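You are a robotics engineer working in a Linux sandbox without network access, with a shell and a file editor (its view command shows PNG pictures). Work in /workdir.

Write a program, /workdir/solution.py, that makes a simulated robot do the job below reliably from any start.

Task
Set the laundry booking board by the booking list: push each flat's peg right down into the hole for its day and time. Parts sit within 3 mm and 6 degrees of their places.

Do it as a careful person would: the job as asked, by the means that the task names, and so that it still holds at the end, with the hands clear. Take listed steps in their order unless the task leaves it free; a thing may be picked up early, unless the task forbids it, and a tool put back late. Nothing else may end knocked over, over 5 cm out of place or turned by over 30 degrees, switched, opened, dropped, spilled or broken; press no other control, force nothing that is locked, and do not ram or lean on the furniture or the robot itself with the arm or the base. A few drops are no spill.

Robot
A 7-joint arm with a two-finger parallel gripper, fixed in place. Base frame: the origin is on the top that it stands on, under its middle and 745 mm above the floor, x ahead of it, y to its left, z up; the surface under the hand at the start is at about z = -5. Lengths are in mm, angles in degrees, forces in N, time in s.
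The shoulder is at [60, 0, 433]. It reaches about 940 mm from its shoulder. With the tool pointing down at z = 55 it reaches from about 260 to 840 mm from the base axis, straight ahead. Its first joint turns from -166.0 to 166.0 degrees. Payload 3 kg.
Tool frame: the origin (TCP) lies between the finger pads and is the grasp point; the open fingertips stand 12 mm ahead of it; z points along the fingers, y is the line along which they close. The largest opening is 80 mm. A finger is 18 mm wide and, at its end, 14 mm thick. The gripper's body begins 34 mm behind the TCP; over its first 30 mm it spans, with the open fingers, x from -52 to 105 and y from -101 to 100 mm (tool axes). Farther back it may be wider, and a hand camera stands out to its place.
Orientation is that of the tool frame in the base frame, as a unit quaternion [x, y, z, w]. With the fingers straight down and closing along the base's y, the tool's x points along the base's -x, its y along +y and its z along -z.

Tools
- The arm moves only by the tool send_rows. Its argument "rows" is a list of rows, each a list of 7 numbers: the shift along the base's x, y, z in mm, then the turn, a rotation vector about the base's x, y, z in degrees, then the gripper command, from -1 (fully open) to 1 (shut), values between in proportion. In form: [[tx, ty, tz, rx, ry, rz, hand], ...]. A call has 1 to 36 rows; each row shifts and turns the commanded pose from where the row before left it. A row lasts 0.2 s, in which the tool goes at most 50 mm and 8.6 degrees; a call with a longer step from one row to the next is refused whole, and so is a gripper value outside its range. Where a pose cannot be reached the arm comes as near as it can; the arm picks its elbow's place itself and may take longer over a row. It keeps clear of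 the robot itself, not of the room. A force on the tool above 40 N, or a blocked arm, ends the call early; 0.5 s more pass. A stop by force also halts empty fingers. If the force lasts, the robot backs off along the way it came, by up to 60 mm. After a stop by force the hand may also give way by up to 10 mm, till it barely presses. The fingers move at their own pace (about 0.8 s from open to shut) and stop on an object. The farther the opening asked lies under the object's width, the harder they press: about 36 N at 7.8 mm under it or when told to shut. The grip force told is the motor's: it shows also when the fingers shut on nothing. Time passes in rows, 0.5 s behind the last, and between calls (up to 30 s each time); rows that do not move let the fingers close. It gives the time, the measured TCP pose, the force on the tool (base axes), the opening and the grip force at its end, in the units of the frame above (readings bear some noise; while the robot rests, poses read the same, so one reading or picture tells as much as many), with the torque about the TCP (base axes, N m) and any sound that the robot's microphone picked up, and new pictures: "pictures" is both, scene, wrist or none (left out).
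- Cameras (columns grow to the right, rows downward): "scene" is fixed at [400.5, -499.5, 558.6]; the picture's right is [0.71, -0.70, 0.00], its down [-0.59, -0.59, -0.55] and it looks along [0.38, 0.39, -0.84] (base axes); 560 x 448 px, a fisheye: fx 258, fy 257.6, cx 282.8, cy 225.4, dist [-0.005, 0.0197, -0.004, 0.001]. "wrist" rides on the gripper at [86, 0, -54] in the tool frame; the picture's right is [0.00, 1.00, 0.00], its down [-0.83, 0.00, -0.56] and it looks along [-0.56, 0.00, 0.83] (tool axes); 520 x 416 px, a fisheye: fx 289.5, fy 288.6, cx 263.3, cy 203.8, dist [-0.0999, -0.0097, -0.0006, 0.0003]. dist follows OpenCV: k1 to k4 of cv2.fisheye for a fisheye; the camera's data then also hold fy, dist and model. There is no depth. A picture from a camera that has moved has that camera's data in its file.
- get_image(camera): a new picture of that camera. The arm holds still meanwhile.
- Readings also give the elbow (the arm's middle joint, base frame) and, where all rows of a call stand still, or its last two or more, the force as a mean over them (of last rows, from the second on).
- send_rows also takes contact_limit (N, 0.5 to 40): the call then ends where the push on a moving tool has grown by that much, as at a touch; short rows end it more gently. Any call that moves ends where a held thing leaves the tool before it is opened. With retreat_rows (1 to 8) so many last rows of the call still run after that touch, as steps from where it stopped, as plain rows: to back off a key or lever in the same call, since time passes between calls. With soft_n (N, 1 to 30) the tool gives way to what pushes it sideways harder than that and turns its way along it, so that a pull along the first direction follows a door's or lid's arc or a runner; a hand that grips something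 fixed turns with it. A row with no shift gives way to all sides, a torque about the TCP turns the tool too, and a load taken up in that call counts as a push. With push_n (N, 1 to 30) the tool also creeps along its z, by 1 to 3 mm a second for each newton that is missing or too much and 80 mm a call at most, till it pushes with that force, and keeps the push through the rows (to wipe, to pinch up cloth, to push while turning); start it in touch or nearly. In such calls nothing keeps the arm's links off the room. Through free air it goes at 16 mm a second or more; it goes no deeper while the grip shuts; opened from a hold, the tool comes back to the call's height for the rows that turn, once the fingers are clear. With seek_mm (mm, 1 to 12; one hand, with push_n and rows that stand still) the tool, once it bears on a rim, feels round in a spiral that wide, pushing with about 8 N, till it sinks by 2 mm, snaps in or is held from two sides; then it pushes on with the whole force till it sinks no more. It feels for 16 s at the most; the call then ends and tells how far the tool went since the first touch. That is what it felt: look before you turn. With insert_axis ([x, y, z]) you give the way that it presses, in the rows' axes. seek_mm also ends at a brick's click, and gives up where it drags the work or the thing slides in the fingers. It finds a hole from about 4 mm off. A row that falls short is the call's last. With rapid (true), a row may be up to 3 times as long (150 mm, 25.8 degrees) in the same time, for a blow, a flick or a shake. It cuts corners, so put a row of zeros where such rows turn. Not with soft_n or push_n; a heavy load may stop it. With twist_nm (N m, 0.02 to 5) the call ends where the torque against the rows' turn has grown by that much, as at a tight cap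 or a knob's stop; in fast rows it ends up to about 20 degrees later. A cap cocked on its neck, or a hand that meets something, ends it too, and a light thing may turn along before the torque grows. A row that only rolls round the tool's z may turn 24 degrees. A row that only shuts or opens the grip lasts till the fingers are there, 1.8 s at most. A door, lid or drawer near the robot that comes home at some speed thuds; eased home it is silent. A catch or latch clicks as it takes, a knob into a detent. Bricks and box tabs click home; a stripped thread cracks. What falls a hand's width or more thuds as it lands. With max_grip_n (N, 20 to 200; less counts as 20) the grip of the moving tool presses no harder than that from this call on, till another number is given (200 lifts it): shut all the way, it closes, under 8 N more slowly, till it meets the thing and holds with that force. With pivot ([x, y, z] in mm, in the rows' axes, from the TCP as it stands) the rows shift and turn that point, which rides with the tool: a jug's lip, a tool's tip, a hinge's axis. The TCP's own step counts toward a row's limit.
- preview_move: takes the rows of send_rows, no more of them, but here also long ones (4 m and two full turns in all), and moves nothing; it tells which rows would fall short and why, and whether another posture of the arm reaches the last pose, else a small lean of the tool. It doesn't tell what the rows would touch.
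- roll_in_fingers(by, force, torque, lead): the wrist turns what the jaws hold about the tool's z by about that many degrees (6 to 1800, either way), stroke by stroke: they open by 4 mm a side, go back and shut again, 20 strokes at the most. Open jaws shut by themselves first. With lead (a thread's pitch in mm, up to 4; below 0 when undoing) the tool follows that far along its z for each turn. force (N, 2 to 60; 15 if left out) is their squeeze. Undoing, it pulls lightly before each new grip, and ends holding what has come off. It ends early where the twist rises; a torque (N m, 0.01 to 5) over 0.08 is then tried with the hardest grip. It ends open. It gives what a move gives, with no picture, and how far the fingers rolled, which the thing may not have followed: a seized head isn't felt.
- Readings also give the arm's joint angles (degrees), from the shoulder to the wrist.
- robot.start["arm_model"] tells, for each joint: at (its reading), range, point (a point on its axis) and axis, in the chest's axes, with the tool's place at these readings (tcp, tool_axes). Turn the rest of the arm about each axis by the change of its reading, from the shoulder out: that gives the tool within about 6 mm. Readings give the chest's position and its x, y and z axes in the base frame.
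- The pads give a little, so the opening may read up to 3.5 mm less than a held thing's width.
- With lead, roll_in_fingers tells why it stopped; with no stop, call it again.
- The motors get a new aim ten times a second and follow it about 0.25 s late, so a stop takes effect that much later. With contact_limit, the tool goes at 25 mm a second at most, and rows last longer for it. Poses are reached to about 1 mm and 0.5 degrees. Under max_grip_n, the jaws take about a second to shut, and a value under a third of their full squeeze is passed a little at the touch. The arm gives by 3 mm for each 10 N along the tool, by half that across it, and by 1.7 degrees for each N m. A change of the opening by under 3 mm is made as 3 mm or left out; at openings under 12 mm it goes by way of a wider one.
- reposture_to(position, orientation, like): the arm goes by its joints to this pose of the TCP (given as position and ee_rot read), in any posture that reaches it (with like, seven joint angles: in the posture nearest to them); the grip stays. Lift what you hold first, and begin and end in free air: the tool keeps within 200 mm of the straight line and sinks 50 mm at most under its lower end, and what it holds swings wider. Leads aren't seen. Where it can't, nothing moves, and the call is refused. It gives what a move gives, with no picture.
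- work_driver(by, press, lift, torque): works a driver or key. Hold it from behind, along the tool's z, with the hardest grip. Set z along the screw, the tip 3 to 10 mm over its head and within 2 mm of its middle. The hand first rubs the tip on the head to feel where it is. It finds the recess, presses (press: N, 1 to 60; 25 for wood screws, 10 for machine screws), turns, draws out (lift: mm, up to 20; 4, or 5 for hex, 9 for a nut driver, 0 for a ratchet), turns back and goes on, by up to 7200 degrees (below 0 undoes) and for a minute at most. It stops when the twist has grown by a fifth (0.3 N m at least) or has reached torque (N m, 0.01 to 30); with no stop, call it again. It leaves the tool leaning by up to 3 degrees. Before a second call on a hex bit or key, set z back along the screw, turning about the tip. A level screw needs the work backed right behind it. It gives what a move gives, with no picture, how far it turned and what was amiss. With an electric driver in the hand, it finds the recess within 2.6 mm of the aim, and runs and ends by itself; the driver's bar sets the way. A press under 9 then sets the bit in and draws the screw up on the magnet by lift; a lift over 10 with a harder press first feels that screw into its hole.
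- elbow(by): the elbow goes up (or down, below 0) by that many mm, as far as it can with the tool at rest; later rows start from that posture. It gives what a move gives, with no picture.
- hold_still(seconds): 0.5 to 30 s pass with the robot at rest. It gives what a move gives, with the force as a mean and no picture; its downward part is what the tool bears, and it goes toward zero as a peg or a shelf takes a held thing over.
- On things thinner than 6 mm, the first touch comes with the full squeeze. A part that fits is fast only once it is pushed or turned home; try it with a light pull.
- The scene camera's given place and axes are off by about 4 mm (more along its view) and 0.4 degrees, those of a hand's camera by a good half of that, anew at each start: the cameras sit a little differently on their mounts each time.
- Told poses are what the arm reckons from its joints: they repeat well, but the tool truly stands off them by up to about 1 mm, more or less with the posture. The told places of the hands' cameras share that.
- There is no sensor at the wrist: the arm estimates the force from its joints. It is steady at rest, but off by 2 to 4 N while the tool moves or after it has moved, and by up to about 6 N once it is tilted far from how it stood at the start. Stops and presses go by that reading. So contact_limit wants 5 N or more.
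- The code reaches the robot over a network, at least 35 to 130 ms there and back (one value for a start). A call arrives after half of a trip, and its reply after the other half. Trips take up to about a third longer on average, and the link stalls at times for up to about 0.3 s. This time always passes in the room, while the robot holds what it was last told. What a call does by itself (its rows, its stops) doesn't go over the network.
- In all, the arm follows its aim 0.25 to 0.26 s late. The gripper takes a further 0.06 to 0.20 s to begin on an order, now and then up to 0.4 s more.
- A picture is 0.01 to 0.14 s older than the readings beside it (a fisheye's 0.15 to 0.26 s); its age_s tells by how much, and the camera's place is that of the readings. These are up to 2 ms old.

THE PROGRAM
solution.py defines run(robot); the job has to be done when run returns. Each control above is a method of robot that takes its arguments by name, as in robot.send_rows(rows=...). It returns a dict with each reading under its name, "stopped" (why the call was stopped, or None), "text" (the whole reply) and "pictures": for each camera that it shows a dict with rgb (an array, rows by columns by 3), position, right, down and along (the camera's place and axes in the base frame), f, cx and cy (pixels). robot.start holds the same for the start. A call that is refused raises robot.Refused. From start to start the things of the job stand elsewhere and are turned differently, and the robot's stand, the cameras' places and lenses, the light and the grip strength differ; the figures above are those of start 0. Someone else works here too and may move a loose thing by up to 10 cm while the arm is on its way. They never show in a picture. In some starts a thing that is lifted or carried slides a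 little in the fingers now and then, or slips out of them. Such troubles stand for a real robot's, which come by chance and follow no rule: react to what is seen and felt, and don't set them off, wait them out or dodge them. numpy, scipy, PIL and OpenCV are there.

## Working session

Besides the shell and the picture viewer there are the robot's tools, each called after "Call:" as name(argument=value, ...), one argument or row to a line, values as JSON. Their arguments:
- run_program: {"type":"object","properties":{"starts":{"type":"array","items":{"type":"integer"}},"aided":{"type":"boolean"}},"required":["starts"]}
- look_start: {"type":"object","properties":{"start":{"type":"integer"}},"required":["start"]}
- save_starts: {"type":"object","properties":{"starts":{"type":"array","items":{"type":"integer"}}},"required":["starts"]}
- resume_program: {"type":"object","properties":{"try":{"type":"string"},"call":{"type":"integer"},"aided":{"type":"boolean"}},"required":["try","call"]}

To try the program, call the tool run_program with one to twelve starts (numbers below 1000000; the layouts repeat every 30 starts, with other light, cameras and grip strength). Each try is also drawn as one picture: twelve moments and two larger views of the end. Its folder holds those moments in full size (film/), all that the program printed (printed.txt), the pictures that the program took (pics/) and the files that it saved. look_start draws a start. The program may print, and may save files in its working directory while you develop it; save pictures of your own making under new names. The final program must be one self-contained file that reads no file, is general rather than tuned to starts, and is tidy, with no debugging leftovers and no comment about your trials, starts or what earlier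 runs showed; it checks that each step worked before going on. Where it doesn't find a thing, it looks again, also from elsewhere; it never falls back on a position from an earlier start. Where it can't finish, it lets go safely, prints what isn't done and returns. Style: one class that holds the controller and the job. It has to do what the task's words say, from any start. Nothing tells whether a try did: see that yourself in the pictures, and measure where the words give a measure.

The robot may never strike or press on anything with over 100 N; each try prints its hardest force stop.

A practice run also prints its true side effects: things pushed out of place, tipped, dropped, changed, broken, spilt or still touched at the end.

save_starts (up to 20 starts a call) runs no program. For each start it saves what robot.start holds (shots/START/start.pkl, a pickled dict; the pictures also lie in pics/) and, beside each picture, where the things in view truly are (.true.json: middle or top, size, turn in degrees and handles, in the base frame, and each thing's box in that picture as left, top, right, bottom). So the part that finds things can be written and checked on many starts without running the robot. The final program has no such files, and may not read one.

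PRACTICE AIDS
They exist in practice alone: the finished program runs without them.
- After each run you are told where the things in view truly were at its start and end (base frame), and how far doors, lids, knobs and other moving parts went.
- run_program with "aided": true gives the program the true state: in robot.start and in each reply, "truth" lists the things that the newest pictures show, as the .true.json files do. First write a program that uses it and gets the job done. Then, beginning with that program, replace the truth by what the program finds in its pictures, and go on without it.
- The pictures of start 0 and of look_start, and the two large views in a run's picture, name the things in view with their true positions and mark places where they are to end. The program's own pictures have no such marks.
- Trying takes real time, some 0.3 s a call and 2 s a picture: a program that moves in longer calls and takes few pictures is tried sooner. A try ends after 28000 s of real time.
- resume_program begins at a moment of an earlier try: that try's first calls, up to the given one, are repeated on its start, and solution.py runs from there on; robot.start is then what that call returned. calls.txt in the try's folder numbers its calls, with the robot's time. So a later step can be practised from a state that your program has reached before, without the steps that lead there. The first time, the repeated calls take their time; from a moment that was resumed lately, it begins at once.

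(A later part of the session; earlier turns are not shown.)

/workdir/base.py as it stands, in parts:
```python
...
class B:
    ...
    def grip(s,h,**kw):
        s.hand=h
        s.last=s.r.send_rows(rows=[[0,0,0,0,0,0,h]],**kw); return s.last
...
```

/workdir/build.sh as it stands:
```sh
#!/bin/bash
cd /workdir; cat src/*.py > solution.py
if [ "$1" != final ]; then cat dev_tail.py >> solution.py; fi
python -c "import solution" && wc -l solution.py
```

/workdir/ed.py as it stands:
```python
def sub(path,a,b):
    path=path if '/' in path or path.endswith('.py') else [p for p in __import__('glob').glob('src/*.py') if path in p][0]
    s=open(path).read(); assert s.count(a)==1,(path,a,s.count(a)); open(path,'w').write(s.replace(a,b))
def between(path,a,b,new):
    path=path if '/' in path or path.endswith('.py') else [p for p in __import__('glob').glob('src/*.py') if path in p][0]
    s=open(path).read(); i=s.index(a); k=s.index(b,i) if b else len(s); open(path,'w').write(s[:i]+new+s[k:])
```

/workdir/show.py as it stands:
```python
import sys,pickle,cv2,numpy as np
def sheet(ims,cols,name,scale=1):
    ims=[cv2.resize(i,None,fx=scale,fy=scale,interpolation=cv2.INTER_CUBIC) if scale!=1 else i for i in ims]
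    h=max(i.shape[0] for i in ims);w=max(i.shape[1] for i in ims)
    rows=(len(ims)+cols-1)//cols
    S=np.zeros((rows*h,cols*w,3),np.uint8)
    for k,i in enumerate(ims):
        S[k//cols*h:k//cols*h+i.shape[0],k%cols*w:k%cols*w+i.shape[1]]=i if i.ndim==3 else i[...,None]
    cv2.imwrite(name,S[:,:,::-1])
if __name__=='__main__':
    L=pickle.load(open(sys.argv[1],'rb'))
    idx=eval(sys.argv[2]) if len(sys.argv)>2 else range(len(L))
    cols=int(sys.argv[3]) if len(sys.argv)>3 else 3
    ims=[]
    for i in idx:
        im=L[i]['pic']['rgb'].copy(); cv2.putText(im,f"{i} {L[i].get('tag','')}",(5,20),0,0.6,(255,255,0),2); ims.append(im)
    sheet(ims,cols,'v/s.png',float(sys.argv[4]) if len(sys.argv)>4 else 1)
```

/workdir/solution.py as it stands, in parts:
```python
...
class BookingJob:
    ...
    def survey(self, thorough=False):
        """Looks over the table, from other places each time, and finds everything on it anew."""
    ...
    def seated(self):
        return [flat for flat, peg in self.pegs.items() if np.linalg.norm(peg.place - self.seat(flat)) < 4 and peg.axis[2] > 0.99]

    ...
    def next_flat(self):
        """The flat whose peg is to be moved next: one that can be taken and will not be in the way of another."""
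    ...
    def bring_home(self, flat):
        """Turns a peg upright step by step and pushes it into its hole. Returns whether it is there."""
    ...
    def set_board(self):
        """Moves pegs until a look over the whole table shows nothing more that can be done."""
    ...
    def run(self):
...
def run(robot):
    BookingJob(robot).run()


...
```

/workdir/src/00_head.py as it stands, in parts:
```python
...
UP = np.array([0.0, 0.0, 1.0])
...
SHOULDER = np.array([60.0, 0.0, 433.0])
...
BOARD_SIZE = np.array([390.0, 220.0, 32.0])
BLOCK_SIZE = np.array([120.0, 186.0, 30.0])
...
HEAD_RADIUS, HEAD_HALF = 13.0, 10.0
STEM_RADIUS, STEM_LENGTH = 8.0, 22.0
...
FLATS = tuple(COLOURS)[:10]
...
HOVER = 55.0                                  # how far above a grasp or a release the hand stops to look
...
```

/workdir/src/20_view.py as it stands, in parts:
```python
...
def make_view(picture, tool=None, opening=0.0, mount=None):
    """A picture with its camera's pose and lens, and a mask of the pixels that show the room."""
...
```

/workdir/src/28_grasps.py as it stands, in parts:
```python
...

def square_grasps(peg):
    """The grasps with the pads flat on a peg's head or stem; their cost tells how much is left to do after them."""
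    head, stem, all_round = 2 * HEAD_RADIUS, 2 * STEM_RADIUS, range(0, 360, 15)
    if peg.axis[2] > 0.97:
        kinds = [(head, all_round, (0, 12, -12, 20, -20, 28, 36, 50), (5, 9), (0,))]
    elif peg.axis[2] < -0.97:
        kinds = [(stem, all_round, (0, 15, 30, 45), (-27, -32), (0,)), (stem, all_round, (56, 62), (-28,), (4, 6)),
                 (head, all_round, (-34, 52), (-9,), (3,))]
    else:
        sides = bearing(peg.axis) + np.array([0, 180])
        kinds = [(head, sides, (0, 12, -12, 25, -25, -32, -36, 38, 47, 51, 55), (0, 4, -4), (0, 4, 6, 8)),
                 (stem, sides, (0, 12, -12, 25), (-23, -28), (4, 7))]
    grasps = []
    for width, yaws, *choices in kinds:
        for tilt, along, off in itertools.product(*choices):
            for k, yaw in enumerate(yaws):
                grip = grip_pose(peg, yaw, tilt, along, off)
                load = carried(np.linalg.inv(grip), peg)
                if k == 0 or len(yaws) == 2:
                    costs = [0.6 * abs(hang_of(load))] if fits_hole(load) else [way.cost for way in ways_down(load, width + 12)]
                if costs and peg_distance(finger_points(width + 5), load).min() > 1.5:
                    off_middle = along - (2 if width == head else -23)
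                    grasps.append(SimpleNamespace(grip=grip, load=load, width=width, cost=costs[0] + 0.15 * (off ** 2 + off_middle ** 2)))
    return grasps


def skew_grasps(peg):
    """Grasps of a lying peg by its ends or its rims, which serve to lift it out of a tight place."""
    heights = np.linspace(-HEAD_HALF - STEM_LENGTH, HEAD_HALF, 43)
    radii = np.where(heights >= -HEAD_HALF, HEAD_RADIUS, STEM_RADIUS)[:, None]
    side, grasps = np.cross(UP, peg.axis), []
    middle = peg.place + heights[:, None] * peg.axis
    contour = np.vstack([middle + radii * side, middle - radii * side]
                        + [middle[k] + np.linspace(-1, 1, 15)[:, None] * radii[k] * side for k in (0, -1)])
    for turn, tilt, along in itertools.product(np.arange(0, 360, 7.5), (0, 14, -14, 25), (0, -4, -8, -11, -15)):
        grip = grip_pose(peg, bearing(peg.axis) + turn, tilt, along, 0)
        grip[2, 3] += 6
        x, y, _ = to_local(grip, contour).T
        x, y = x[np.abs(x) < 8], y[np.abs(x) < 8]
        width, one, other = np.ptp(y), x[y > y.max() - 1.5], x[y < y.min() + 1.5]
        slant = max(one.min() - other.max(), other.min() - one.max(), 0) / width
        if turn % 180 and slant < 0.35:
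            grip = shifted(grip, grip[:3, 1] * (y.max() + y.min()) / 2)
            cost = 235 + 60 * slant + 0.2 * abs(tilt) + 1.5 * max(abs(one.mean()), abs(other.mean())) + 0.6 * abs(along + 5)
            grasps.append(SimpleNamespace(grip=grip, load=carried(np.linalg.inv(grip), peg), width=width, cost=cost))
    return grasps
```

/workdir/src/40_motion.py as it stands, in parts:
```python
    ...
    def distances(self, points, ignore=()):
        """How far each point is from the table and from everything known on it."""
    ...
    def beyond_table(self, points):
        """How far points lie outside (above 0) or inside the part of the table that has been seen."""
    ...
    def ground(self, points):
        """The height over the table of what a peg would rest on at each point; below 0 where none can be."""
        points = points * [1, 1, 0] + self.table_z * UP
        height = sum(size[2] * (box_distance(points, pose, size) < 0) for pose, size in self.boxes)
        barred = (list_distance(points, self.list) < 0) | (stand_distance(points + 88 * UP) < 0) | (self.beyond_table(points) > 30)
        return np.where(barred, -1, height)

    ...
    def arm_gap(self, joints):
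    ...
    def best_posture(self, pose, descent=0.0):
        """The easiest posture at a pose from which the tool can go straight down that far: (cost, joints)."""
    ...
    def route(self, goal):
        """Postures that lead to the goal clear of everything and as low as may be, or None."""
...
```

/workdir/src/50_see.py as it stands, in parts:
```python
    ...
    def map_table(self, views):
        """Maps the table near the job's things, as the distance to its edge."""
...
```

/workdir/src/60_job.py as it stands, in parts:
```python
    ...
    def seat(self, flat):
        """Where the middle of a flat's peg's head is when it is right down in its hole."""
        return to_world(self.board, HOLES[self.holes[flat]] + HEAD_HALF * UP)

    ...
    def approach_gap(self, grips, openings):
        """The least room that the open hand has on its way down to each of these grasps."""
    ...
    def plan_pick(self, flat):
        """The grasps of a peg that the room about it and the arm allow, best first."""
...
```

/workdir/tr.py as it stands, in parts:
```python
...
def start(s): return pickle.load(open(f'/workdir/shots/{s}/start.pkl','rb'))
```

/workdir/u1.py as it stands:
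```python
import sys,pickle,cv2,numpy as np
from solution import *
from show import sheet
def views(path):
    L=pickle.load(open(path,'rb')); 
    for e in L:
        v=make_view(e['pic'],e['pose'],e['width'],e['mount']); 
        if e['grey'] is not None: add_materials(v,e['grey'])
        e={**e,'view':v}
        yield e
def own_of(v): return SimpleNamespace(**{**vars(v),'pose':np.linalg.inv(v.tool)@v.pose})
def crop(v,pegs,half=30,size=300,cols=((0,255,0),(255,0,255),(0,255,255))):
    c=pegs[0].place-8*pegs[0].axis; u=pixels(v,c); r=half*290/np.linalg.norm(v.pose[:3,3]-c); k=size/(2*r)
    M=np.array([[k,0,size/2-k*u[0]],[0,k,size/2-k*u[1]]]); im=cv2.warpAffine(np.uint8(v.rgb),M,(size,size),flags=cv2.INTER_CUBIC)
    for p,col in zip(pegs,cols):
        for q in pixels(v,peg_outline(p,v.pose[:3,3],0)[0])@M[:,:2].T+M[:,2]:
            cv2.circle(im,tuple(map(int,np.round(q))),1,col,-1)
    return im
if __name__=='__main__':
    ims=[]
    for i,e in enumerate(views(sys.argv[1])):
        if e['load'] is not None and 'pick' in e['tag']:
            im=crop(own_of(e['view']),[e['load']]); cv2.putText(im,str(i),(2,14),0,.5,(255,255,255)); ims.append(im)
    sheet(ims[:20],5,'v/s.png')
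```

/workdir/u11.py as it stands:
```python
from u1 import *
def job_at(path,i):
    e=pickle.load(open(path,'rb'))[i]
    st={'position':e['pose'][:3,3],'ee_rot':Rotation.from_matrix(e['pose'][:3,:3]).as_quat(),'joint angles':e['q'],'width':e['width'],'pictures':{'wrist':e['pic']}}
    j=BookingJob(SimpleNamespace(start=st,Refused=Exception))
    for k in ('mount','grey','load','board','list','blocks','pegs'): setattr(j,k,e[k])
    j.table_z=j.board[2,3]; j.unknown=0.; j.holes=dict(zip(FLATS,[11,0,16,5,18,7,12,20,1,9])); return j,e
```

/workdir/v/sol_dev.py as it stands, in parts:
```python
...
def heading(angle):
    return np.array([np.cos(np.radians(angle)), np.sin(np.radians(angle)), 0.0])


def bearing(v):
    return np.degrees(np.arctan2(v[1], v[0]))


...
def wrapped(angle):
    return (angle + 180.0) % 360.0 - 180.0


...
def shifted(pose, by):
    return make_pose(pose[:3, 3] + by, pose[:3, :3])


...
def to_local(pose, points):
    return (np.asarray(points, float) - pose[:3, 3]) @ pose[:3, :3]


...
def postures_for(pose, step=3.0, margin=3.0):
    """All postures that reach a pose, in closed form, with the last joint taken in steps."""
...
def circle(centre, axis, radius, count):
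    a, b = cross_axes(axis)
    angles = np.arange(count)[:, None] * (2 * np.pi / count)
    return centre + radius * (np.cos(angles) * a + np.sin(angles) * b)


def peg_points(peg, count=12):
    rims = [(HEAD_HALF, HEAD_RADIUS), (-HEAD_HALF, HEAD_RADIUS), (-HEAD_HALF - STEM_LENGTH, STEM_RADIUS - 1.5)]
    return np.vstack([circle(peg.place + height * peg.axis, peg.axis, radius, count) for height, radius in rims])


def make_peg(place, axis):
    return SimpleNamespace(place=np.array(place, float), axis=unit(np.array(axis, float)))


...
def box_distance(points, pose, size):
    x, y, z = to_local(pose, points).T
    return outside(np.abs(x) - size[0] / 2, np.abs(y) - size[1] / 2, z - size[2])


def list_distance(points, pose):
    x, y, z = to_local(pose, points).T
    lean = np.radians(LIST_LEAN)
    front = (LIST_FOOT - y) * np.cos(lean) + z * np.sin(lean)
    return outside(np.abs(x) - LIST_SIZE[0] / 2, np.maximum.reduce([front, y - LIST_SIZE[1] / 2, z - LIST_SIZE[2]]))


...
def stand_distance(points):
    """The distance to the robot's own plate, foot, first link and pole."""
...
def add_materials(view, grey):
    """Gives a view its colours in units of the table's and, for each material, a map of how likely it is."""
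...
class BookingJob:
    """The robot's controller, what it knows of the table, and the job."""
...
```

View /workdir/v/s.png

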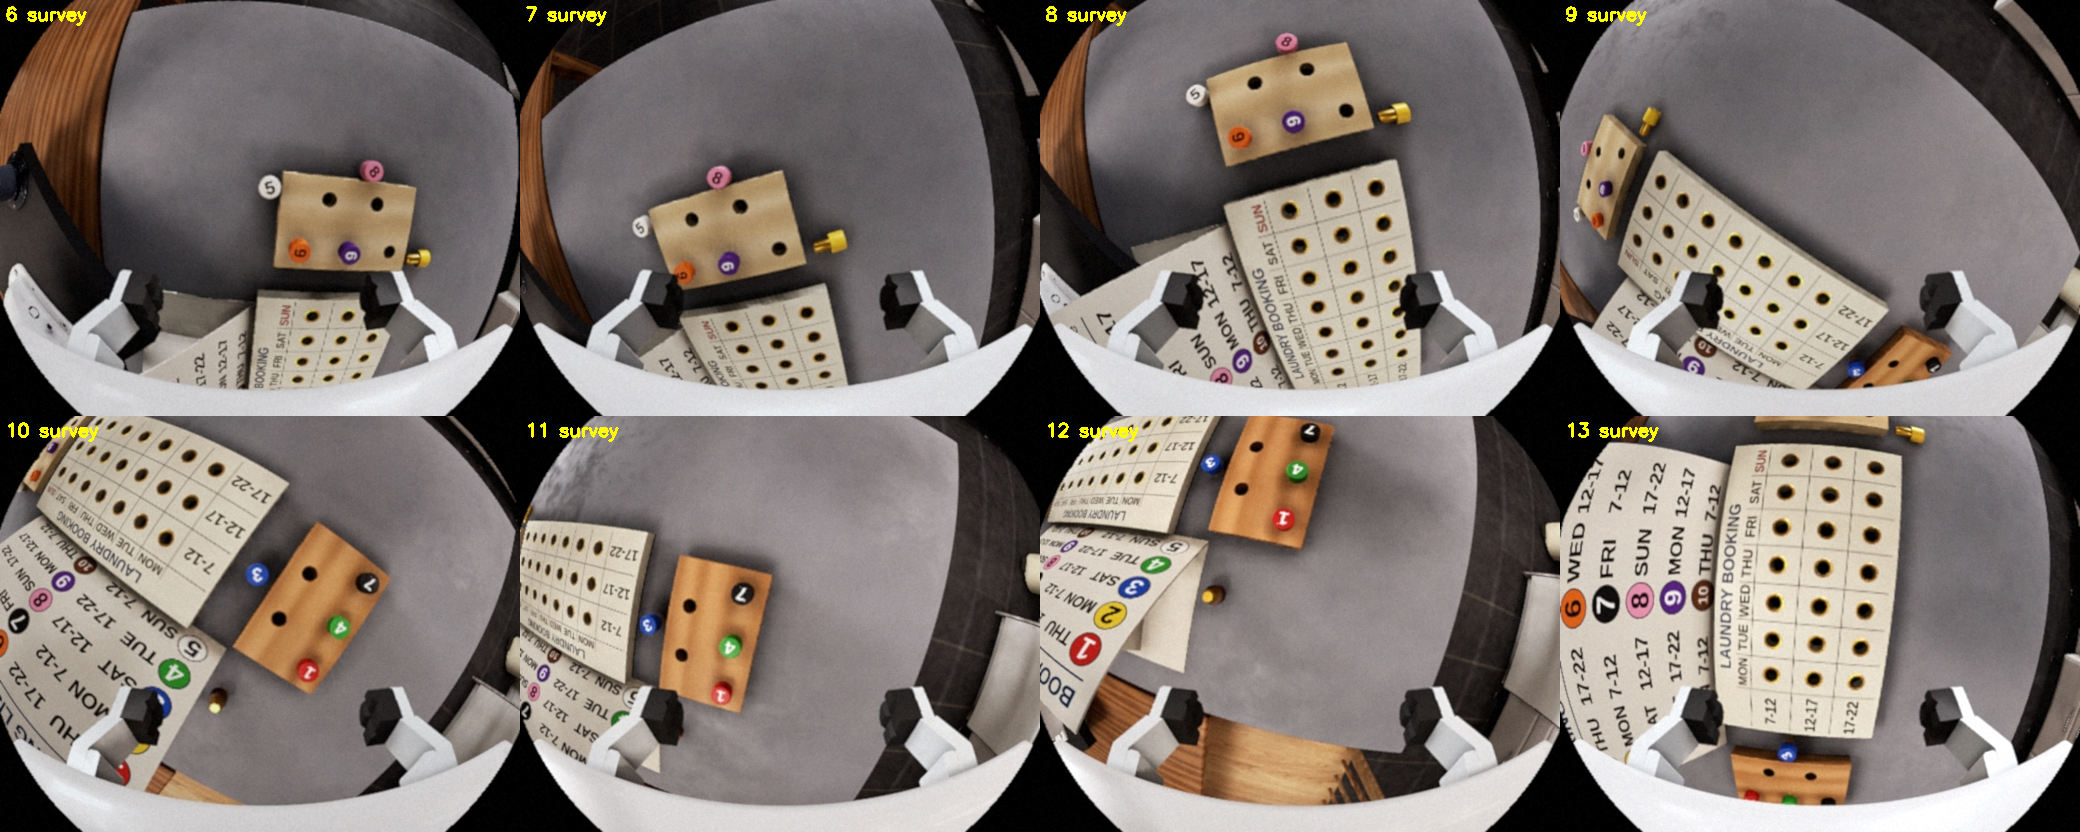

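```bash
cd /workdir && cat > u15.py <<'EOF'
from u11 import *
import collections
np.set_printoptions(precision=1, suppress=True, linewidth=200)
def setup(path,i=-1):
    L=list(views(path)); j,e=job_at(path,i)
    j.views=[x['view'] for x in L if 'survey' in x['tag']][-8:]; j.map_table(j.views); return j
def why(j,flat):
    peg=j.pegs[flat]; print(flat,peg.place,peg.axis,'in list',to_local(j.list,peg.place),'beyond',j.beyond_table(peg.place[None]),'stand',stand_distance(peg.place[None]+[0,0,60]))
    G=square_grasps(peg)+(skew_grasps(peg) if abs(peg.axis[2])<0.2 else [])
    gaps=j.approach_gap([g.grip for g in G],[g.width+6 for g in G])
    print(len(G),'grasps; free',(gaps>1.2).sum())
    for k in np.argsort(-gaps)[:14]:
        g=G[k]; P=shifted(g.grip,HOVER*UP); Q=postures_for(P); Q0=postures_for(g.grip)
        print(f"gap {gaps[k]:.1f} w{g.width:.0f} yaw {bearing(g.grip[:3,0]):.0f} tilt {np.degrees(np.arcsin(g.grip[2,0])):.0f} cost {g.cost:.0f} postures {len(Q)} {len(Q0)} armgap {j.arm_gap(Q).max() if len(Q) else 0:.0f} {j.arm_gap(Q0).max() if len(Q0) else 0:.0f}", j.best_posture(P,HOVER))
if __name__=='__main__':
    why(setup('runs/026_start156/log.pkl'),'brown')
    why(setup('runs/026_start148/log.pkl'),'black')
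EOF
python u15.py; python show.py runs/026_start148/log.pkl "[7,8,9,10,11,12,13,14]" 4
```

```text
brown [488.5 -49.    5.9] [ 0.  0. -1.] in list [-237.7  -28.5   10. ] beyond [-186.] stand [339.6]
336 grasps; free 0
gap 0.5 w16 yaw 120 tilt 56 cost 217 postures 46 39 armgap 79 62 (np.float64(9.276957815702252), array([-15.9,  45.1,  -4.2, 112.3,  36.3,  75.6,  13. ]))
gap 0.5 w16 yaw 120 tilt 56 cost 217 postures 46 39 armgap 78 62 (np.float64(9.24467306573118), array([-15.9,  44.9,  -4. , 112.7,  36.4,  75.4,  13. ]))
gap -0.1 w16 yaw -60 tilt 15 cost 304 postures 150 185 armgap 5 -22 None
gap -0.1 w16 yaw -60 tilt 15 cost 313 postures 148 188 armgap 8 -20 None
gap -0.3 w16 yaw -30 tilt 15 cost 304 postures 130 125 armgap -10 -37 None
gap -0.3 w16 yaw 105 tilt 0 cost 313 postures 66 74 armgap -33 -38 None
gap -0.3 w16 yaw 105 tilt 0 cost 304 postures 69 76 armgap -36 -38 None
gap -0.3 w16 yaw -75 tilt 0 cost 313 postures 76 82 armgap 9 -13 None
gap -0.3 w16 yaw -75 tilt 0 cost 304 postures 79 82 armgap 7 -14 None
gap -0.4 w16 yaw 120 tilt 62 cost 216 postures 43 37 armgap 82 50 (np.float64(9.6387652462351), array([-17.9,  48.6,  -3.6, 107.9,  36.2,  82.3,  13. ]))
gap -0.5 w16 yaw -15 tilt 0 cost 304 postures 61 71 armgap 7 -14 None
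gap -0.5 w16 yaw 165 tilt 0 cost 313 postures 74 79 armgap 9 -13 None
gap -0.5 w16 yaw 165 tilt 0 cost 304 postures 76 80 armgap 7 -14 None
gap -0.5 w16 yaw -15 tilt 0 cost 313 postures 58 69 armgap 9 -13 None
black [203.5 201.7  32.1] [0. 0. 1.] in list [-310.7 -359.1   32. ] beyond [-266.1] stand [54.5]
384 grasps; free 0
gap -0.1 w26 yaw -75 tilt 12 cost 15 postures 123 183 armgap 71 34 (np.float64(16.688273548175825), array([ 37.3,  19.5,   5.9, 163.6, -77.8,  12.8,  16. ]))
gap -0.1 w26 yaw 105 tilt -12 cost 15 postures 121 170 armgap 71 23 (np.float64(17.973888199453572), array([  37.3,   19.5,    5.9,  163.6,  -77.8,   12.8, -164. ]))
gap -0.2 w26 yaw 75 tilt -12 cost 15 postures 94 115 armgap 73 26 (np.float64(17.62917298819669), array([  41.1,   18.9,    2.2,  166.1,  -53.4,    8.7, -158. ]))
gap -0.2 w26 yaw -105 tilt 12 cost 15 postures 93 117 armgap 75 43 (np.float64(14.833633445061242), array([ 73.1,  18.7, -10.3, 170. ,  13.9,   3.4, -26. ]))
gap -0.3 w26 yaw 60 tilt 20 cost 19 postures 84 85 armgap 39 19 (np.float64(33.07941138371093), array([114.6,  27.1, -40.1, 164.3, 157. ,  26.9,  43. ]))
gap -0.3 w26 yaw 120 tilt 20 cost 19 postures 98 108 armgap 31 17 (np.float64(18.27407819933574), array([ 57.7,  18.7,  -1. , 162.3, 118.7,  20.7,  -2. ]))
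gap -0.3 w26 yaw -120 tilt -20 cost 19 postures 81 85 armgap 39 22 (np.float64(32.59941138371095), array([ 114.6,   27.1,  -40.1,  164.3,  157. ,   26.9, -137. ]))
gap -0.3 w26 yaw -60 tilt -20 cost 19 postures 97 101 armgap 72 50 (np.float64(19.525520496287097), array([  57.7,   18.7,   -1. ,  162.3,  118.7,   20.7, -182. ]))
gap -0.5 w26 yaw 105 tilt -20 cost 13 postures 86 108 armgap 70 15 (np.float64(16.98583973353445), array([  49.1,   19.4,    1.7,  163. ,  -60.9,   19.2, -173. ]))
gap -0.5 w26 yaw -75 tilt 20 cost 13 postures 108 118 armgap 71 27 (np.float64(13.78566506718756), array([ 49.1,  19.4,   1.7, 163. , -60.9,  19.2,   7. ]))
gap -0.5 w26 yaw 75 tilt -20 cost 13 postures 48 70 armgap 75 26 (np.float64(16.388184092961673), array([  48.6,   19.1,    2.4,  164.3,  -30.8,   17.4, -173. ]))
gap -0.5 w26 yaw -105 tilt 20 cost 13 postures 64 68 armgap 75 42 (np.float64(12.204624126055421), array([ 53.1,  19. ,  -0.8, 164.6, -26.5,  16.6,   4. ]))
gap -0.7 w26 yaw 105 tilt 50 cost 103 postures 135 188 armgap -2 -10 None
gap -0.7 w26 yaw 75 tilt 50 cost 103 postures 62 89 armgap -27 -27 None
```

View /workdir/v/s.png

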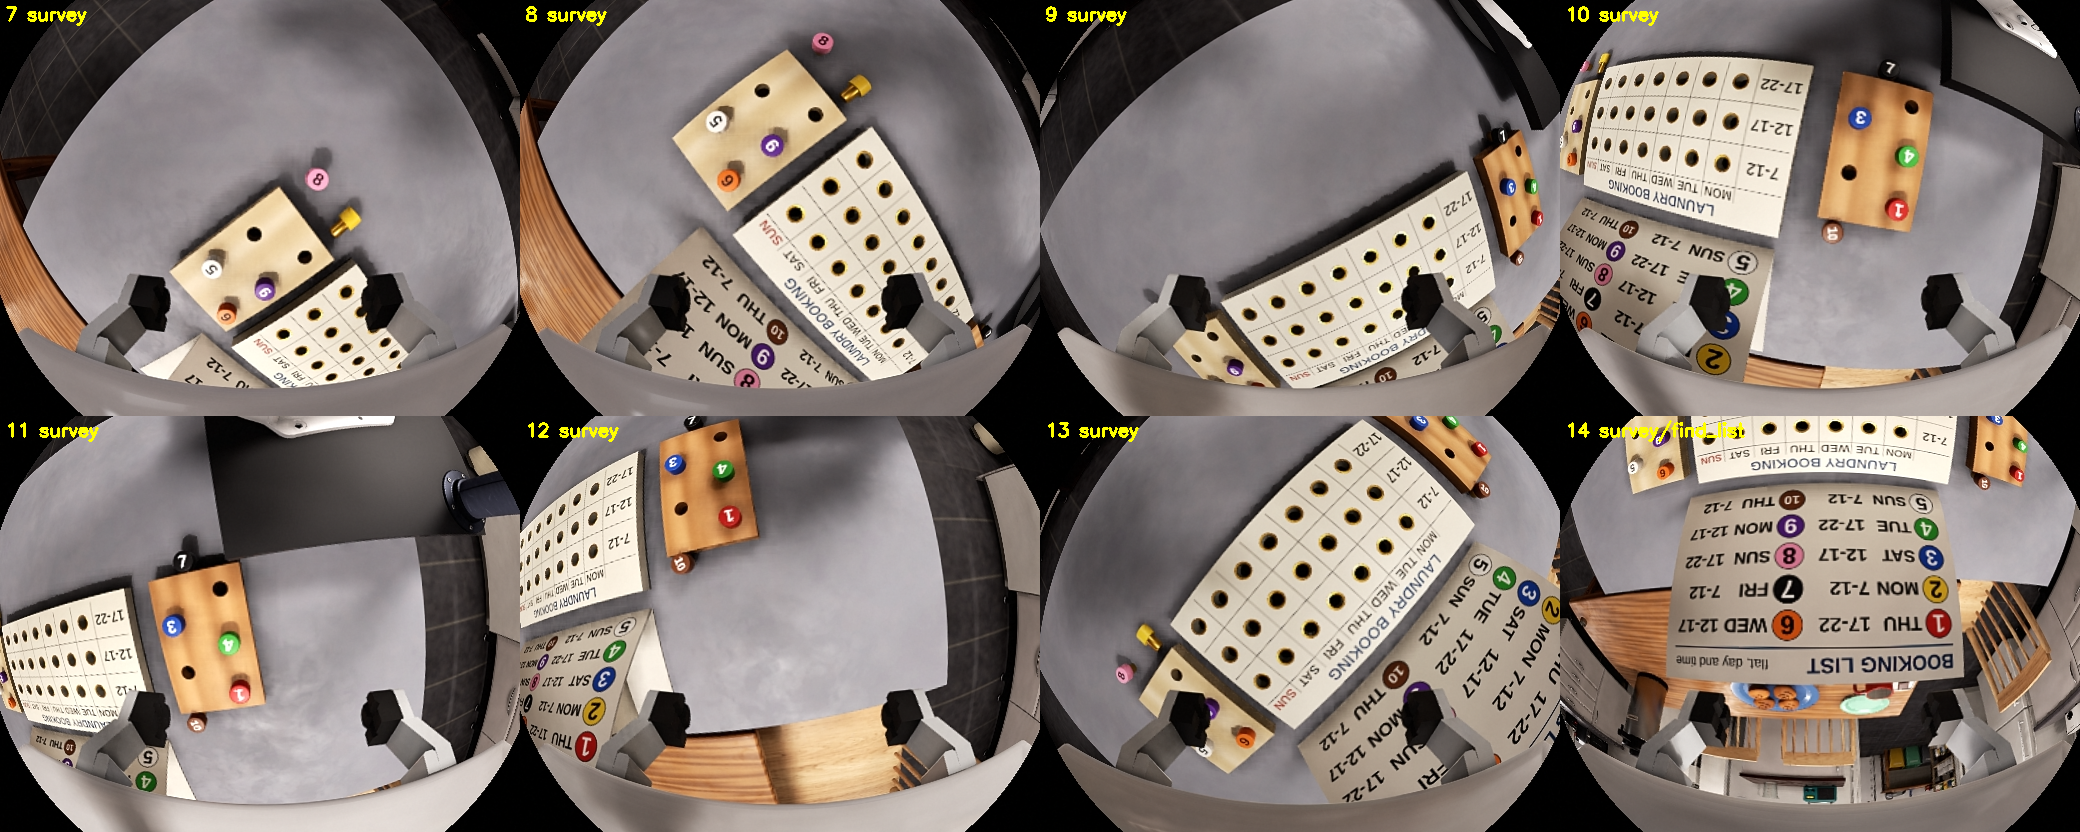

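```bash
cd /workdir && cat > u16.py <<'EOF'
from u15 import *
import glob,re,os,time
if not os.path.exists('v/layouts.pkl'):
    D={}
    for p in sorted(glob.glob('runs/02[3-6]*/log.pkl')):
        n=int(re.search(r'start(\d+)',p).group(1))%30
        L=pickle.load(open(p,'rb'))
        idx=[i for i,x in enumerate(L) if 'pick' in x['tag']]
        if not idx: continue
        i=idx[0]; j,e=job_at(p,i)
        V=[add_materials(make_view(x['pic'],x['pose'],x['width'],x['mount']),x['grey']) for x in L[:i] if 'survey' in x['tag']]
        j.map_table(V); j.robot=None; j.state={k:v for k,v in j.state.items() if k!='pictures'}
        D[n]=vars(j)
    pickle.dump(D,open('v/layouts.pkl','wb'))
D=pickle.load(open('v/layouts.pkl','rb'))
def job(n):
    j=BookingJob.__new__(BookingJob); j.__dict__.update(D[n]); j.pegs=dict(j.pegs); j.failures=dict(j.failures); return j
def cases(n,count):
    r=np.random.default_rng(n); out=[]
    while len(out)<count:
        j=job(n); f=list(j.pegs)[r.integers(len(j.pegs))]; p=j.pegs[f].place.copy()
        if r.random()<0.3: p=p+(j.seat(f)-p)*r.random()
        p=p+heading(r.uniform(0,360))*r.uniform(0,100)
        j.pegs={o:make_peg(j.seat(o),UP) for o in FLATS if o!=f and r.random()<0.5}
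        g=j.ground(p[None])[0]
        if g<0 or j.beyond_table(p[None])[0]>-15: continue
        k=r.choice(3,p=[.55,.25,.2]); h,ax=[(13,heading(r.uniform(0,360))),(32,UP),(10,-UP)][k]
        peg=make_peg([p[0],p[1],j.table_z+g+h],ax)
        pts=np.vstack([peg_points(peg),peg.place-np.outer(np.arange(-10,32,4),ax)])
        if j.distances(pts).min()<-0.3: continue
        if g>0 and (j.ground(np.vstack([circle(peg.place,UP,7,8)]))!=g).any(): continue
        j.pegs[f]=peg; out.append((n,f,dict(j.pegs)))
    return out
def describe(j,f):
    peg=j.pegs[f]; P=peg.place[None]*[1,1,0]+j.table_z*UP+10*UP
    kind='lying' if abs(peg.axis[2])<.5 else 'up' if peg.axis[2]>0 else 'inv'
    return f"{kind} z{peg.place[2]-j.table_z:.0f} board{to_local(j.board,peg.place)[:2]} yaw{wrapped(bearing(peg.axis)-bearing(j.board[:3,0])):.0f} dboard {box_distance(P,j.board,BOARD_SIZE)[0]:.0f} dblock {min(box_distance(P,b,BLOCK_SIZE)[0] for b in j.blocks):.0f} list{to_local(j.list,peg.place)[:2]} dlist {list_distance(P,j.list)[0]:.0f} stand {stand_distance(P+78*UP)[0]:.0f} reach {np.linalg.norm((peg.place-SHOULDER)[:2]):.0f}"
if __name__=='__main__':
    print(sorted(D)); bad=[]; t=time.time(); N=0
    for n in sorted(D):
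        for c in cases(n,int(sys.argv[1])):
            j=job(n); j.pegs=dict(c[2]); N+=1
            if not j.plan_pick(c[1]): bad.append(c); print(n,describe(j,c[1]),flush=True)
    print(len(bad),'of',N,time.time()-t); pickle.dump(bad,open('v/bad.pkl','wb'))
EOF
timeout 570 python u16.py 16
```

```text
[0, 1, 2, 3, 4, 5, 6, 7, 8, 9, 10, 11, 12, 13, 14, 15, 16, 17, 18, 19, 20, 21, 22, 23, 24, 25, 26, 27, 28, 29]
9 up z32 board[ 313.4 -154.8] yaw91 dboard 127 dblock 44 list[ 323.8 -400.3] dlist 288 stand 23 reach 148
9 lying z13 board[ 252.3 -162.9] yaw12 dboard 78 dblock 51 list[ 262.5 -406.5] dlist 275 stand 16 reach 189
11 lying z13 board[-398.7 -143. ] yaw-79 dboard 206 dblock 70 list[-458.1 -388.9] dlist 356 stand 761 reach 851
15 lying z13 board[-371.7 -263.8] yaw56 dboard 234 dblock 155 list[-338.8 -495.7] dlist 371 stand 767 reach 879
23 lying z13 board[-341.7 -177.1] yaw148 dboard 161 dblock 72 list[-391.5 -406.6] dlist 326 stand 768 reach 860
5 of 480 423.54684829711914
```

```bash
cd /workdir && python - <<'EOF'
from ed import *
sub('28_grasps','''def square_grasps(peg):
    """The grasps with the pads flat on a peg's head or stem; their cost tells how much is left to do after them."""
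    head, stem, all_round = 2 * HEAD_RADIUS, 2 * STEM_RADIUS, range(0, 360, 15)
    if peg.axis[2] > 0.97:
        kinds = [(head, all_round, (0, 12, -12, 20, -20, 28, 36, 50), (5, 9), (0,))]
    elif peg.axis[2] < -0.97:
        kinds = [(stem, all_round, (0, 15, 30, 45), (-27, -32), (0,)), (stem, all_round, (56, 62), (-28,), (4, 6)),
                 (head, all_round, (-34, 52), (-9,), (3,))]
''','''def square_grasps(peg):
    """The grasps with the pads flat on a peg's head or stem; their cost tells how much is left to do after them.

    Each kind is a width with the tool's yaws, its tilts, its places along the peg and its distances off the axis.
    """
    head, stem, all_round = 2 * HEAD_RADIUS, 2 * STEM_RADIUS, np.arange(0, 360, 7.5)
    if peg.axis[2] > 0.97:
        kinds = [(head, all_round, (0, 12, -12, 20, -20, 28, -32, 36, 50), (5, 9, 13), (0,))]
    elif peg.axis[2] < -0.97:
        kinds = [(stem, all_round, (0, 15, -15, 30, -27, -36, 45), (-27, -32), (0,)),
                 (stem, all_round, (56, 62), (-28,), (4, 6)), (head, all_round, (-34, 52), (-9,), (3,))]
''')
sub('28_grasps','(0, 14, -14, 25), (0, -4','(0, 14, -14, 25, 42), (0, -4')
EOF
./build.sh; cat > u17.py <<'EOF'
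from u16 import *
def top(j,f):
    t=time.time(); R=j.plan_pick(f)
    print(describe(j,f),'->',len(R),f'{time.time()-t:.1f}s')
    for g in R[:3]: print(f"    w{g.width:.0f} yaw {bearing(g.grip[:3,0]):.0f} tilt {np.degrees(np.arcsin(g.grip[2,0])):.0f} gap {g.gap:.1f} open {g.opening:.0f} cost {g.cost:.0f} load {g.load.place} q {g.joints} route {j.route(g.joints) is not None}")
if __name__=='__main__':
    top(setup('runs/026_start156/log.pkl'),'brown'); top(setup('runs/026_start148/log.pkl'),'black')
    for n,f,pegs in pickle.load(open('v/bad.pkl','rb')):
        j=job(n); j.pegs=dict(pegs); top(j,f)
    j=job(0)
    for f in FLATS[:5]: top(j,f)
EOF
python u17.py
```

```text
1775 solution.py
inv z10 board[-278.9  179.8] yaw-135 dboard 109 dblock 83 list[-237.7  -28.5] dlist 28 stand 339 reach 431 -> 1 0.2s
    w16 yaw 112 tilt 62 gap 4.9 open 30 cost 240 load [-21.9   0.   18.4] q [-24.8  46.9   2.  111.9  38.1  77.1  16. ] route True
up z32 board[-287.5 -128. ] yaw2 dboard 94 dblock 14 list[-310.7 -359.1] dlist 250 stand 55 reach 248 -> 14 0.8s
    w26 yaw 0 tilt 0 gap 1.5 open 40 cost 118 load [ 0.  0. 13.] q [  35.2   23.     1.3  157.3 -120.5    0.6  -23. ] route True
    w26 yaw -158 tilt 12 gap 1.4 open 40 cost 141 load [-2.7  0.  12.7] q [ 66.5  17.8  -1.3 166.   59.5   9.9 -17. ] route True
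    w26 yaw -150 tilt 12 gap 1.4 open 40 cost 141 load [-2.7 -0.  12.7] q [ 64.4  17.6   0.2 166.9  51.4   8.6 -17. ] route True
up z32 board[ 313.4 -154.8] yaw91 dboard 127 dblock 44 list[ 323.8 -400.3] dlist 288 stand 23 reach 148 -> 6 0.8s
    w26 yaw 0 tilt -32 gap 3.5 open 40 cost 175 load [ 6.9  0.  11. ] q [ -7.   45.1  31.5 145.8 157.  -26.6  46. ] route True
    w26 yaw -165 tilt 50 gap 1.4 open 40 cost 234 load [-10.    0.    8.4] q [ 30.5  23.2   0.4 162.4  17.2  44.5  -2. ] route True
    w26 yaw -173 tilt 50 gap 1.4 open 40 cost 234 load [-10.    0.    8.4] q [ 25.7  23.1   1.9 163.   21.4  44.   -2. ] route True
lying z13 board[ 252.3 -162.9] yaw12 dboard 78 dblock 51 list[ 262.5 -406.5] dlist 275 stand 16 reach 189 -> 0 2.1s
lying z13 board[-398.7 -143. ] yaw-79 dboard 206 dblock 70 list[-458.1 -388.9] dlist 356 stand 761 reach 851 -> 0 4.3s
lying z13 board[-371.7 -263.8] yaw56 dboard 234 dblock 155 list[-338.8 -495.7] dlist 371 stand 767 reach 879 -> 0 4.8s
lying z13 board[-341.7 -177.1] yaw148 dboard 161 dblock 72 list[-391.5 -406.6] dlist 326 stand 768 reach 860 -> 0 4.3s
up z40 board[-360.3   19.7] yaw-87 dboard 165 dblock -20 list[-356.9 -208.3] dlist 177 stand 431 reach 590 -> 12 0.5s
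    w26 yaw 38 tilt 0 gap 7.0 open 40 cost 23 load [0. 0. 9.] q [-50.7  40.2  -0.3 115.2   0.5  24.6  91. ] route True
    w26 yaw 45 tilt 0 gap 7.0 open 40 cost 23 load [-0.  0.  9.] q [-49.2  40.2  -1.8 115.2   2.7  24.6  82. ] route True
    w26 yaw 30 tilt 0 gap 7.0 open 40 cost 23 load [0. 0. 9.] q [-49.2  40.2  -1.8 115.2   2.7  24.6  97. ] route True
up z40 board[296.8 -76. ] yaw-87 dboard 102 dblock -20 list[ 296.3 -327.4] dlist 220 stand 406 reach 531 -> 12 0.5s
    w26 yaw 82 tilt 0 gap 7.0 open 40 cost 21 load [0. 0. 9.] q [ 36.6  35.7 -12.4 126.8  22.1  19.5 103. ] route True
    w26 yaw 75 tilt 0 gap 7.0 open 40 cost 24 load [0. 0. 9.] q [ 44.6  37.3 -19.4 125.9  32.9  21.7 103. ] route True
    w26 yaw 68 tilt 0 gap 7.0 open 40 cost 27 load [0. 0. 9.] q [ 50.   38.7 -24.2 125.2  39.7  23.6 106. ] route True
up z32 board[-272.1 -141.6] yaw-87 dboard 83 dblock 22 list[-274.6 -372.6] dlist 250 stand 509 reach 655 -> 13 0.3s
    w26 yaw 23 tilt 0 gap 7.0 open 40 cost 21 load [0. 0. 5.] q [-13.3  53.3 -23.2  97.   32.1  36.5 103. ] route True
    w26 yaw -173 tilt 0 gap 7.0 open 40 cost 24 load [0. 0. 5.] q [-33.9  49.4  -1.4  98.5   2.   32.1 -44. ] route True
    w26 yaw 15 tilt 0 gap 7.0 open 40 cost 24 load [0. 0. 5.] q [ -7.5  55.8 -29.9  96.2  40.6  39.3 106. ] route True
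lying z13 board[-413.5  -85.6] yaw-166 dboard 219 dblock 55 list[-413.9 -311.5] dlist 277 stand 543 reach 701 -> 24 1.4s
    w26 yaw 102 tilt 0 gap 7.0 open 40 cost 228 load [-0. -0.  6.] q [-47.8  58.3   0.3  83.9  -0.5  37.8  31. ] route True
    w26 yaw 102 tilt 0 gap 7.0 open 40 cost 228 load [4. 0. 6.] q [-48.2  58.8   0.6  82.8  -0.8  38.4  31. ] route True
    w26 yaw 102 tilt 0 gap 5.0 open 40 cost 231 load [-0. -0.  4.] q [-47.8  58.5   0.3  83.8  -0.5  37.7  31. ] route True
up z40 board[347.1  30.4] yaw-87 dboard 152 dblock -20 list[ 350.4 -222.9] dlist 179 stand 303 reach 463 -> 12 0.5s
    w26 yaw 82 tilt 0 gap 7.0 open 40 cost 24 load [0. 0. 9.] q [ 54.9  31.1 -16.1 138.6  36.3  14.  103. ] route True
    w26 yaw 75 tilt 0 gap 7.0 open 40 cost 26 load [-0.  0.  9.] q [ 63.5  33.  -23.2 137.3  47.   17.1 103. ] route True
    w26 yaw 68 tilt 0 gap 7.0 open 40 cost 30 load [0. 0. 9.] q [ 69.7  35.  -28.7 136.4  53.8  19.9 106. ] route True
```

```bash
cd /workdir && python - <<'EOF'
from ed import *
sub('28_grasps','(5, 9, 13), (0,))]','(5, 9, 12.5, 15), (0,))]')
EOF
./build.sh; python u15.py | cut -c1-170
```

```text
1775 solution.py
brown [488.5 -49.    5.9] [ 0.  0. -1.] in list [-237.7  -28.5   10. ] beyond [-186.] stand [339.6]
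960 grasps; free 14
gap 3.1 w16 yaw 112 tilt 62 cost 216 postures 42 37 armgap 72 50 (np.float64(9.841863042865512), array([-24.8,  46.7,   2.2, 112.2,  38.2,  76.9,  16. ]))
gap 3.0 w16 yaw 112 tilt 56 cost 217 postures 45 42 armgap 68 62 (np.float64(9.297056259638047), array([-22.4,  43.5,   1. , 115.9,  38.5,  70.9,  16. ]))
gap 3.0 w16 yaw 112 tilt 62 cost 216 postures 42 37 armgap 74 50 (np.float64(9.834036932016293), array([-24.8,  46.9,   2. , 111.9,  38.1,  77.1,  16. ]))
gap 3.0 w16 yaw -38 tilt -36 cost 228 postures 54 48 armgap 65 57 (np.float64(15.067788845756041), array([ -15.5,   36.2,    3.7,  122.8,   15.3,   55.1, -167. ]))
gap 3.0 w16 yaw -45 tilt -36 cost 228 postures 52 46 armgap 63 56 (np.float64(15.121045890159978), array([ -11.8,   35.6,   -0.7,  124. ,   23.4,   54.3, -167. ]))
gap 3.0 w16 yaw -22 tilt -36 cost 228 postures 45 42 armgap 62 56 (np.float64(14.797338625756659), array([ -11.4,   37. ,    2.1,  120.7,    7.6,   57.7, -173. ]))
gap 3.0 w16 yaw -30 tilt -36 cost 228 postures 49 46 armgap 67 57 (np.float64(14.907735906932759), array([ -13.3,   36.7,    2.7,  121.6,   11.5,   56.6, -170. ]))
gap 2.5 w16 yaw 112 tilt 56 cost 217 postures 45 42 armgap 66 62 (np.float64(9.29760166444257), array([-22.4,  43.4,   1.2, 116.2,  38.6,  70.7,  16. ]))
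gap 2.2 w16 yaw -15 tilt -36 cost 228 postures 42 40 armgap 67 55 (np.float64(14.729529774339413), array([  -9.6,   37.2,    1.6,  120.2,    3.7,   58.4, -176. ]))
gap 2.0 w16 yaw -38 tilt -36 cost 219 postures 54 48 armgap 64 56 (np.float64(15.10878538053976), array([ -15.7,   37. ,    3.9,  122.5,   15.2,   54.6, -167. ]))
gap 2.0 w16 yaw -45 tilt -36 cost 219 postures 52 45 armgap 62 56 (np.float64(15.092214139899871), array([ -12.2,   36.4,   -0.3,  123.7,   23.2,   53.8, -167. ]))
gap 2.0 w16 yaw -22 tilt -36 cost 219 postures 45 42 armgap 62 56 (np.float64(14.825570809453946), array([ -11.5,   37.7,    2.1,  120.5,    7.6,   57.3, -173. ]))
gap 2.0 w16 yaw -15 tilt -36 cost 219 postures 41 37 armgap 65 54 (np.float64(14.749609685054025), array([  -9.7,   38. ,    1.6,  119.9,    3.6,   58. , -176. ]))
gap 2.0 w16 yaw -30 tilt -36 cost 219 postures 49 46 armgap 66 56 (np.float64(14.942484491397309), array([ -13.5,   37.4,    2.9,  121.3,   11.4,   56.2, -170. ]))
black [203.5 201.7  32.1] [0. 0. 1.] in list [-310.7 -359.1   32. ] beyond [-266.1] stand [54.5]
1728 grasps; free 86
gap 3.0 w26 yaw 7 tilt -12 cost 126 postures 99 147 armgap 77 60 (np.float64(18.894574036105823), array([  14.8,   20.6,   19.2,  169.6,  -40.9,    2.2, -113. ]))
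gap 3.0 w26 yaw -143 tilt 12 cost 126 postures 80 110 armgap 78 57 (np.float64(13.600736838435385), array([ 65. ,  16.8,  -0.9, 168. ,  43.4,   8.2, -17. ]))
gap 3.0 w26 yaw -173 tilt 12 cost 126 postures 87 162 armgap 77 61 (np.float64(13.911671437310567), array([ 60.4,  17.3,   4. , 165.7,  67.6,   9.6, -11. ]))
gap 3.0 w26 yaw 172 tilt 12 cost 126 postures 92 154 armgap 72 59 (np.float64(14.861039007775677), array([ 57. ,  17.7,   7.2, 164.5,  79.2,   9.4,  -8. ]))
gap 3.0 w26 yaw 180 tilt 12 cost 126 postures 91 169 armgap 77 61 (np.float64(13.980938472853744), array([ 66.1,  17.5,  -1.1, 164.7,  75.9,  11.5, -11. ]))
gap 3.0 w26 yaw 0 tilt -12 cost 126 postures 97 159 armgap 77 59 (np.float64(18.86020034878772), array([  15.9,   20.7,   18.4,  170.6,  -36.3,   -0.4, -110. ]))
gap 3.0 w26 yaw -150 tilt 12 cost 126 postures 85 113 armgap 78 59 (np.float64(13.490848315435102), array([ 66.2,  17. ,  -1.4, 167.1,  51.6,   9.2, -17. ]))
gap 3.0 w26 yaw -158 tilt 12 cost 126 postures 80 128 armgap 78 60 (np.float64(13.47773768773057), array([ 62.6,  17. ,   1.8, 166.8,  55.6,   9. , -14. ]))
gap 3.0 w26 yaw -165 tilt 12 cost 126 postures 83 144 armgap 77 61 (np.float64(13.28718128054285), array([ 65.3,  17.3,  -0.3, 165.9,  63.7,  10.3, -14. ]))
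gap 3.0 w26 yaw 165 tilt 12 cost 126 postures 88 143 armgap 64 50 (np.float64(16.6772146888086), array([ 40.1,  19.1,  22.4, 164.4,  81.5,   4.6,  -5. ]))
gap 3.0 w26 yaw 15 tilt -12 cost 126 postures 95 137 armgap 77 61 (np.float64(18.902775528688423), array([  15.4,   20.2,   19.7,  169.1,  -41.2,    4.1, -119. ]))
gap 2.6 w26 yaw -173 tilt 20 cost 126 postures 74 94 armgap 78 62 (np.float64(12.601908630265106), array([ 54.6,  16.5,   2.3, 164.9,  51.2,  18.6,  -2. ]))
gap 2.6 w26 yaw -142 tilt 20 cost 126 postures 54 70 armgap 78 65 (np.float64(11.304333648100762), array([ 56.1,  16.3,  -0. , 165.7,  20.5,  18.2,  -2. ]))
gap 2.6 w26 yaw -135 tilt 20 cost 126 postures 53 68 armgap 78 62 (np.float64(11.227200965409605), array([ 56.7,  16.2,  -0.9, 165.8,  12.8,  18.1,  -2. ]))
```

```bash
cd /workdir && python - <<'EOF'
from ed import *
between('60_job','    def set_board(self):','    def run(self):','''    def set_board(self):
        """Moves pegs until a look over the table shows them all in their holes, or three looks show nothing to do."""
        looks = 0
        for _ in range(160):
            flat = None if self.in_doubt else self.next_flat()
            if flat is not None:
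                looks = 0
                if not self.bring_home(flat):
                    self.failures[flat] += 1
            elif looks == 3 or (looks and len(self.seated()) == len(FLATS)):
                return
            else:
                self.survey(thorough=looks > 0)
                looks += 1
                self.in_doubt = looks < 3 and len(self.pegs) < len(FLATS)

''')
EOF
./build.sh final; awk 'length>120' solution.py | wc -l; awk 'length>130 {print FILENAME": "FNR": "length}' src/*.py; python -m pyflakes solution.py 2>&1 | head; python - <<'EOF'
import re
s=open('/workdir/solution.py').read()
names=set(re.findall(r'^def (\w+)',s,re.M))|set(re.findall(r'^    def (\w+)',s,re.M))|set(re.findall(r'\b[A-Z][A-Z_]{2,}\b',s))|set(re.findall(r'self\.(\w+)',s))
print([n for n in names if len(re.findall(r'\b'+n+r'\b',s))<2])
EOF
python -c "import black" ; python -c "import autopep8"; python -c "import yapf"
```

```text
1687 solution.py
52
src/20_view.py: 66: 134
src/20_view.py: 122: 138
src/26_pegs.py: 20: 136
src/26_pegs.py: 48: 134
src/26_pegs.py: 100: 135
src/28_grasps.py: 68: 138
src/40_motion.py: 42: 131
python3.13: No module named pyflakes
['INTER_LINEAR', 'MORPH_TOPHAT', 'BORDER_CONSTANT', 'FRI', 'MON', 'THU', 'TUE', 'SAT', 'SUN', 'WED', 'rays', '__init__', 'INTER_AREA']Traceback (most recent call last):
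  File "<string>", line 1, in <module>
    import black
ModuleNotFoundError: No module named 'black'
Traceback (most recent call last):
  File "<string>", line 1, in <module>
    import autopep8
ModuleNotFoundError: No module named 'autopep8'
Traceback (most recent call last):
  File "<string>", line 1, in <module>
    import yapf
ModuleNotFoundError: No module named 'yapf'
```

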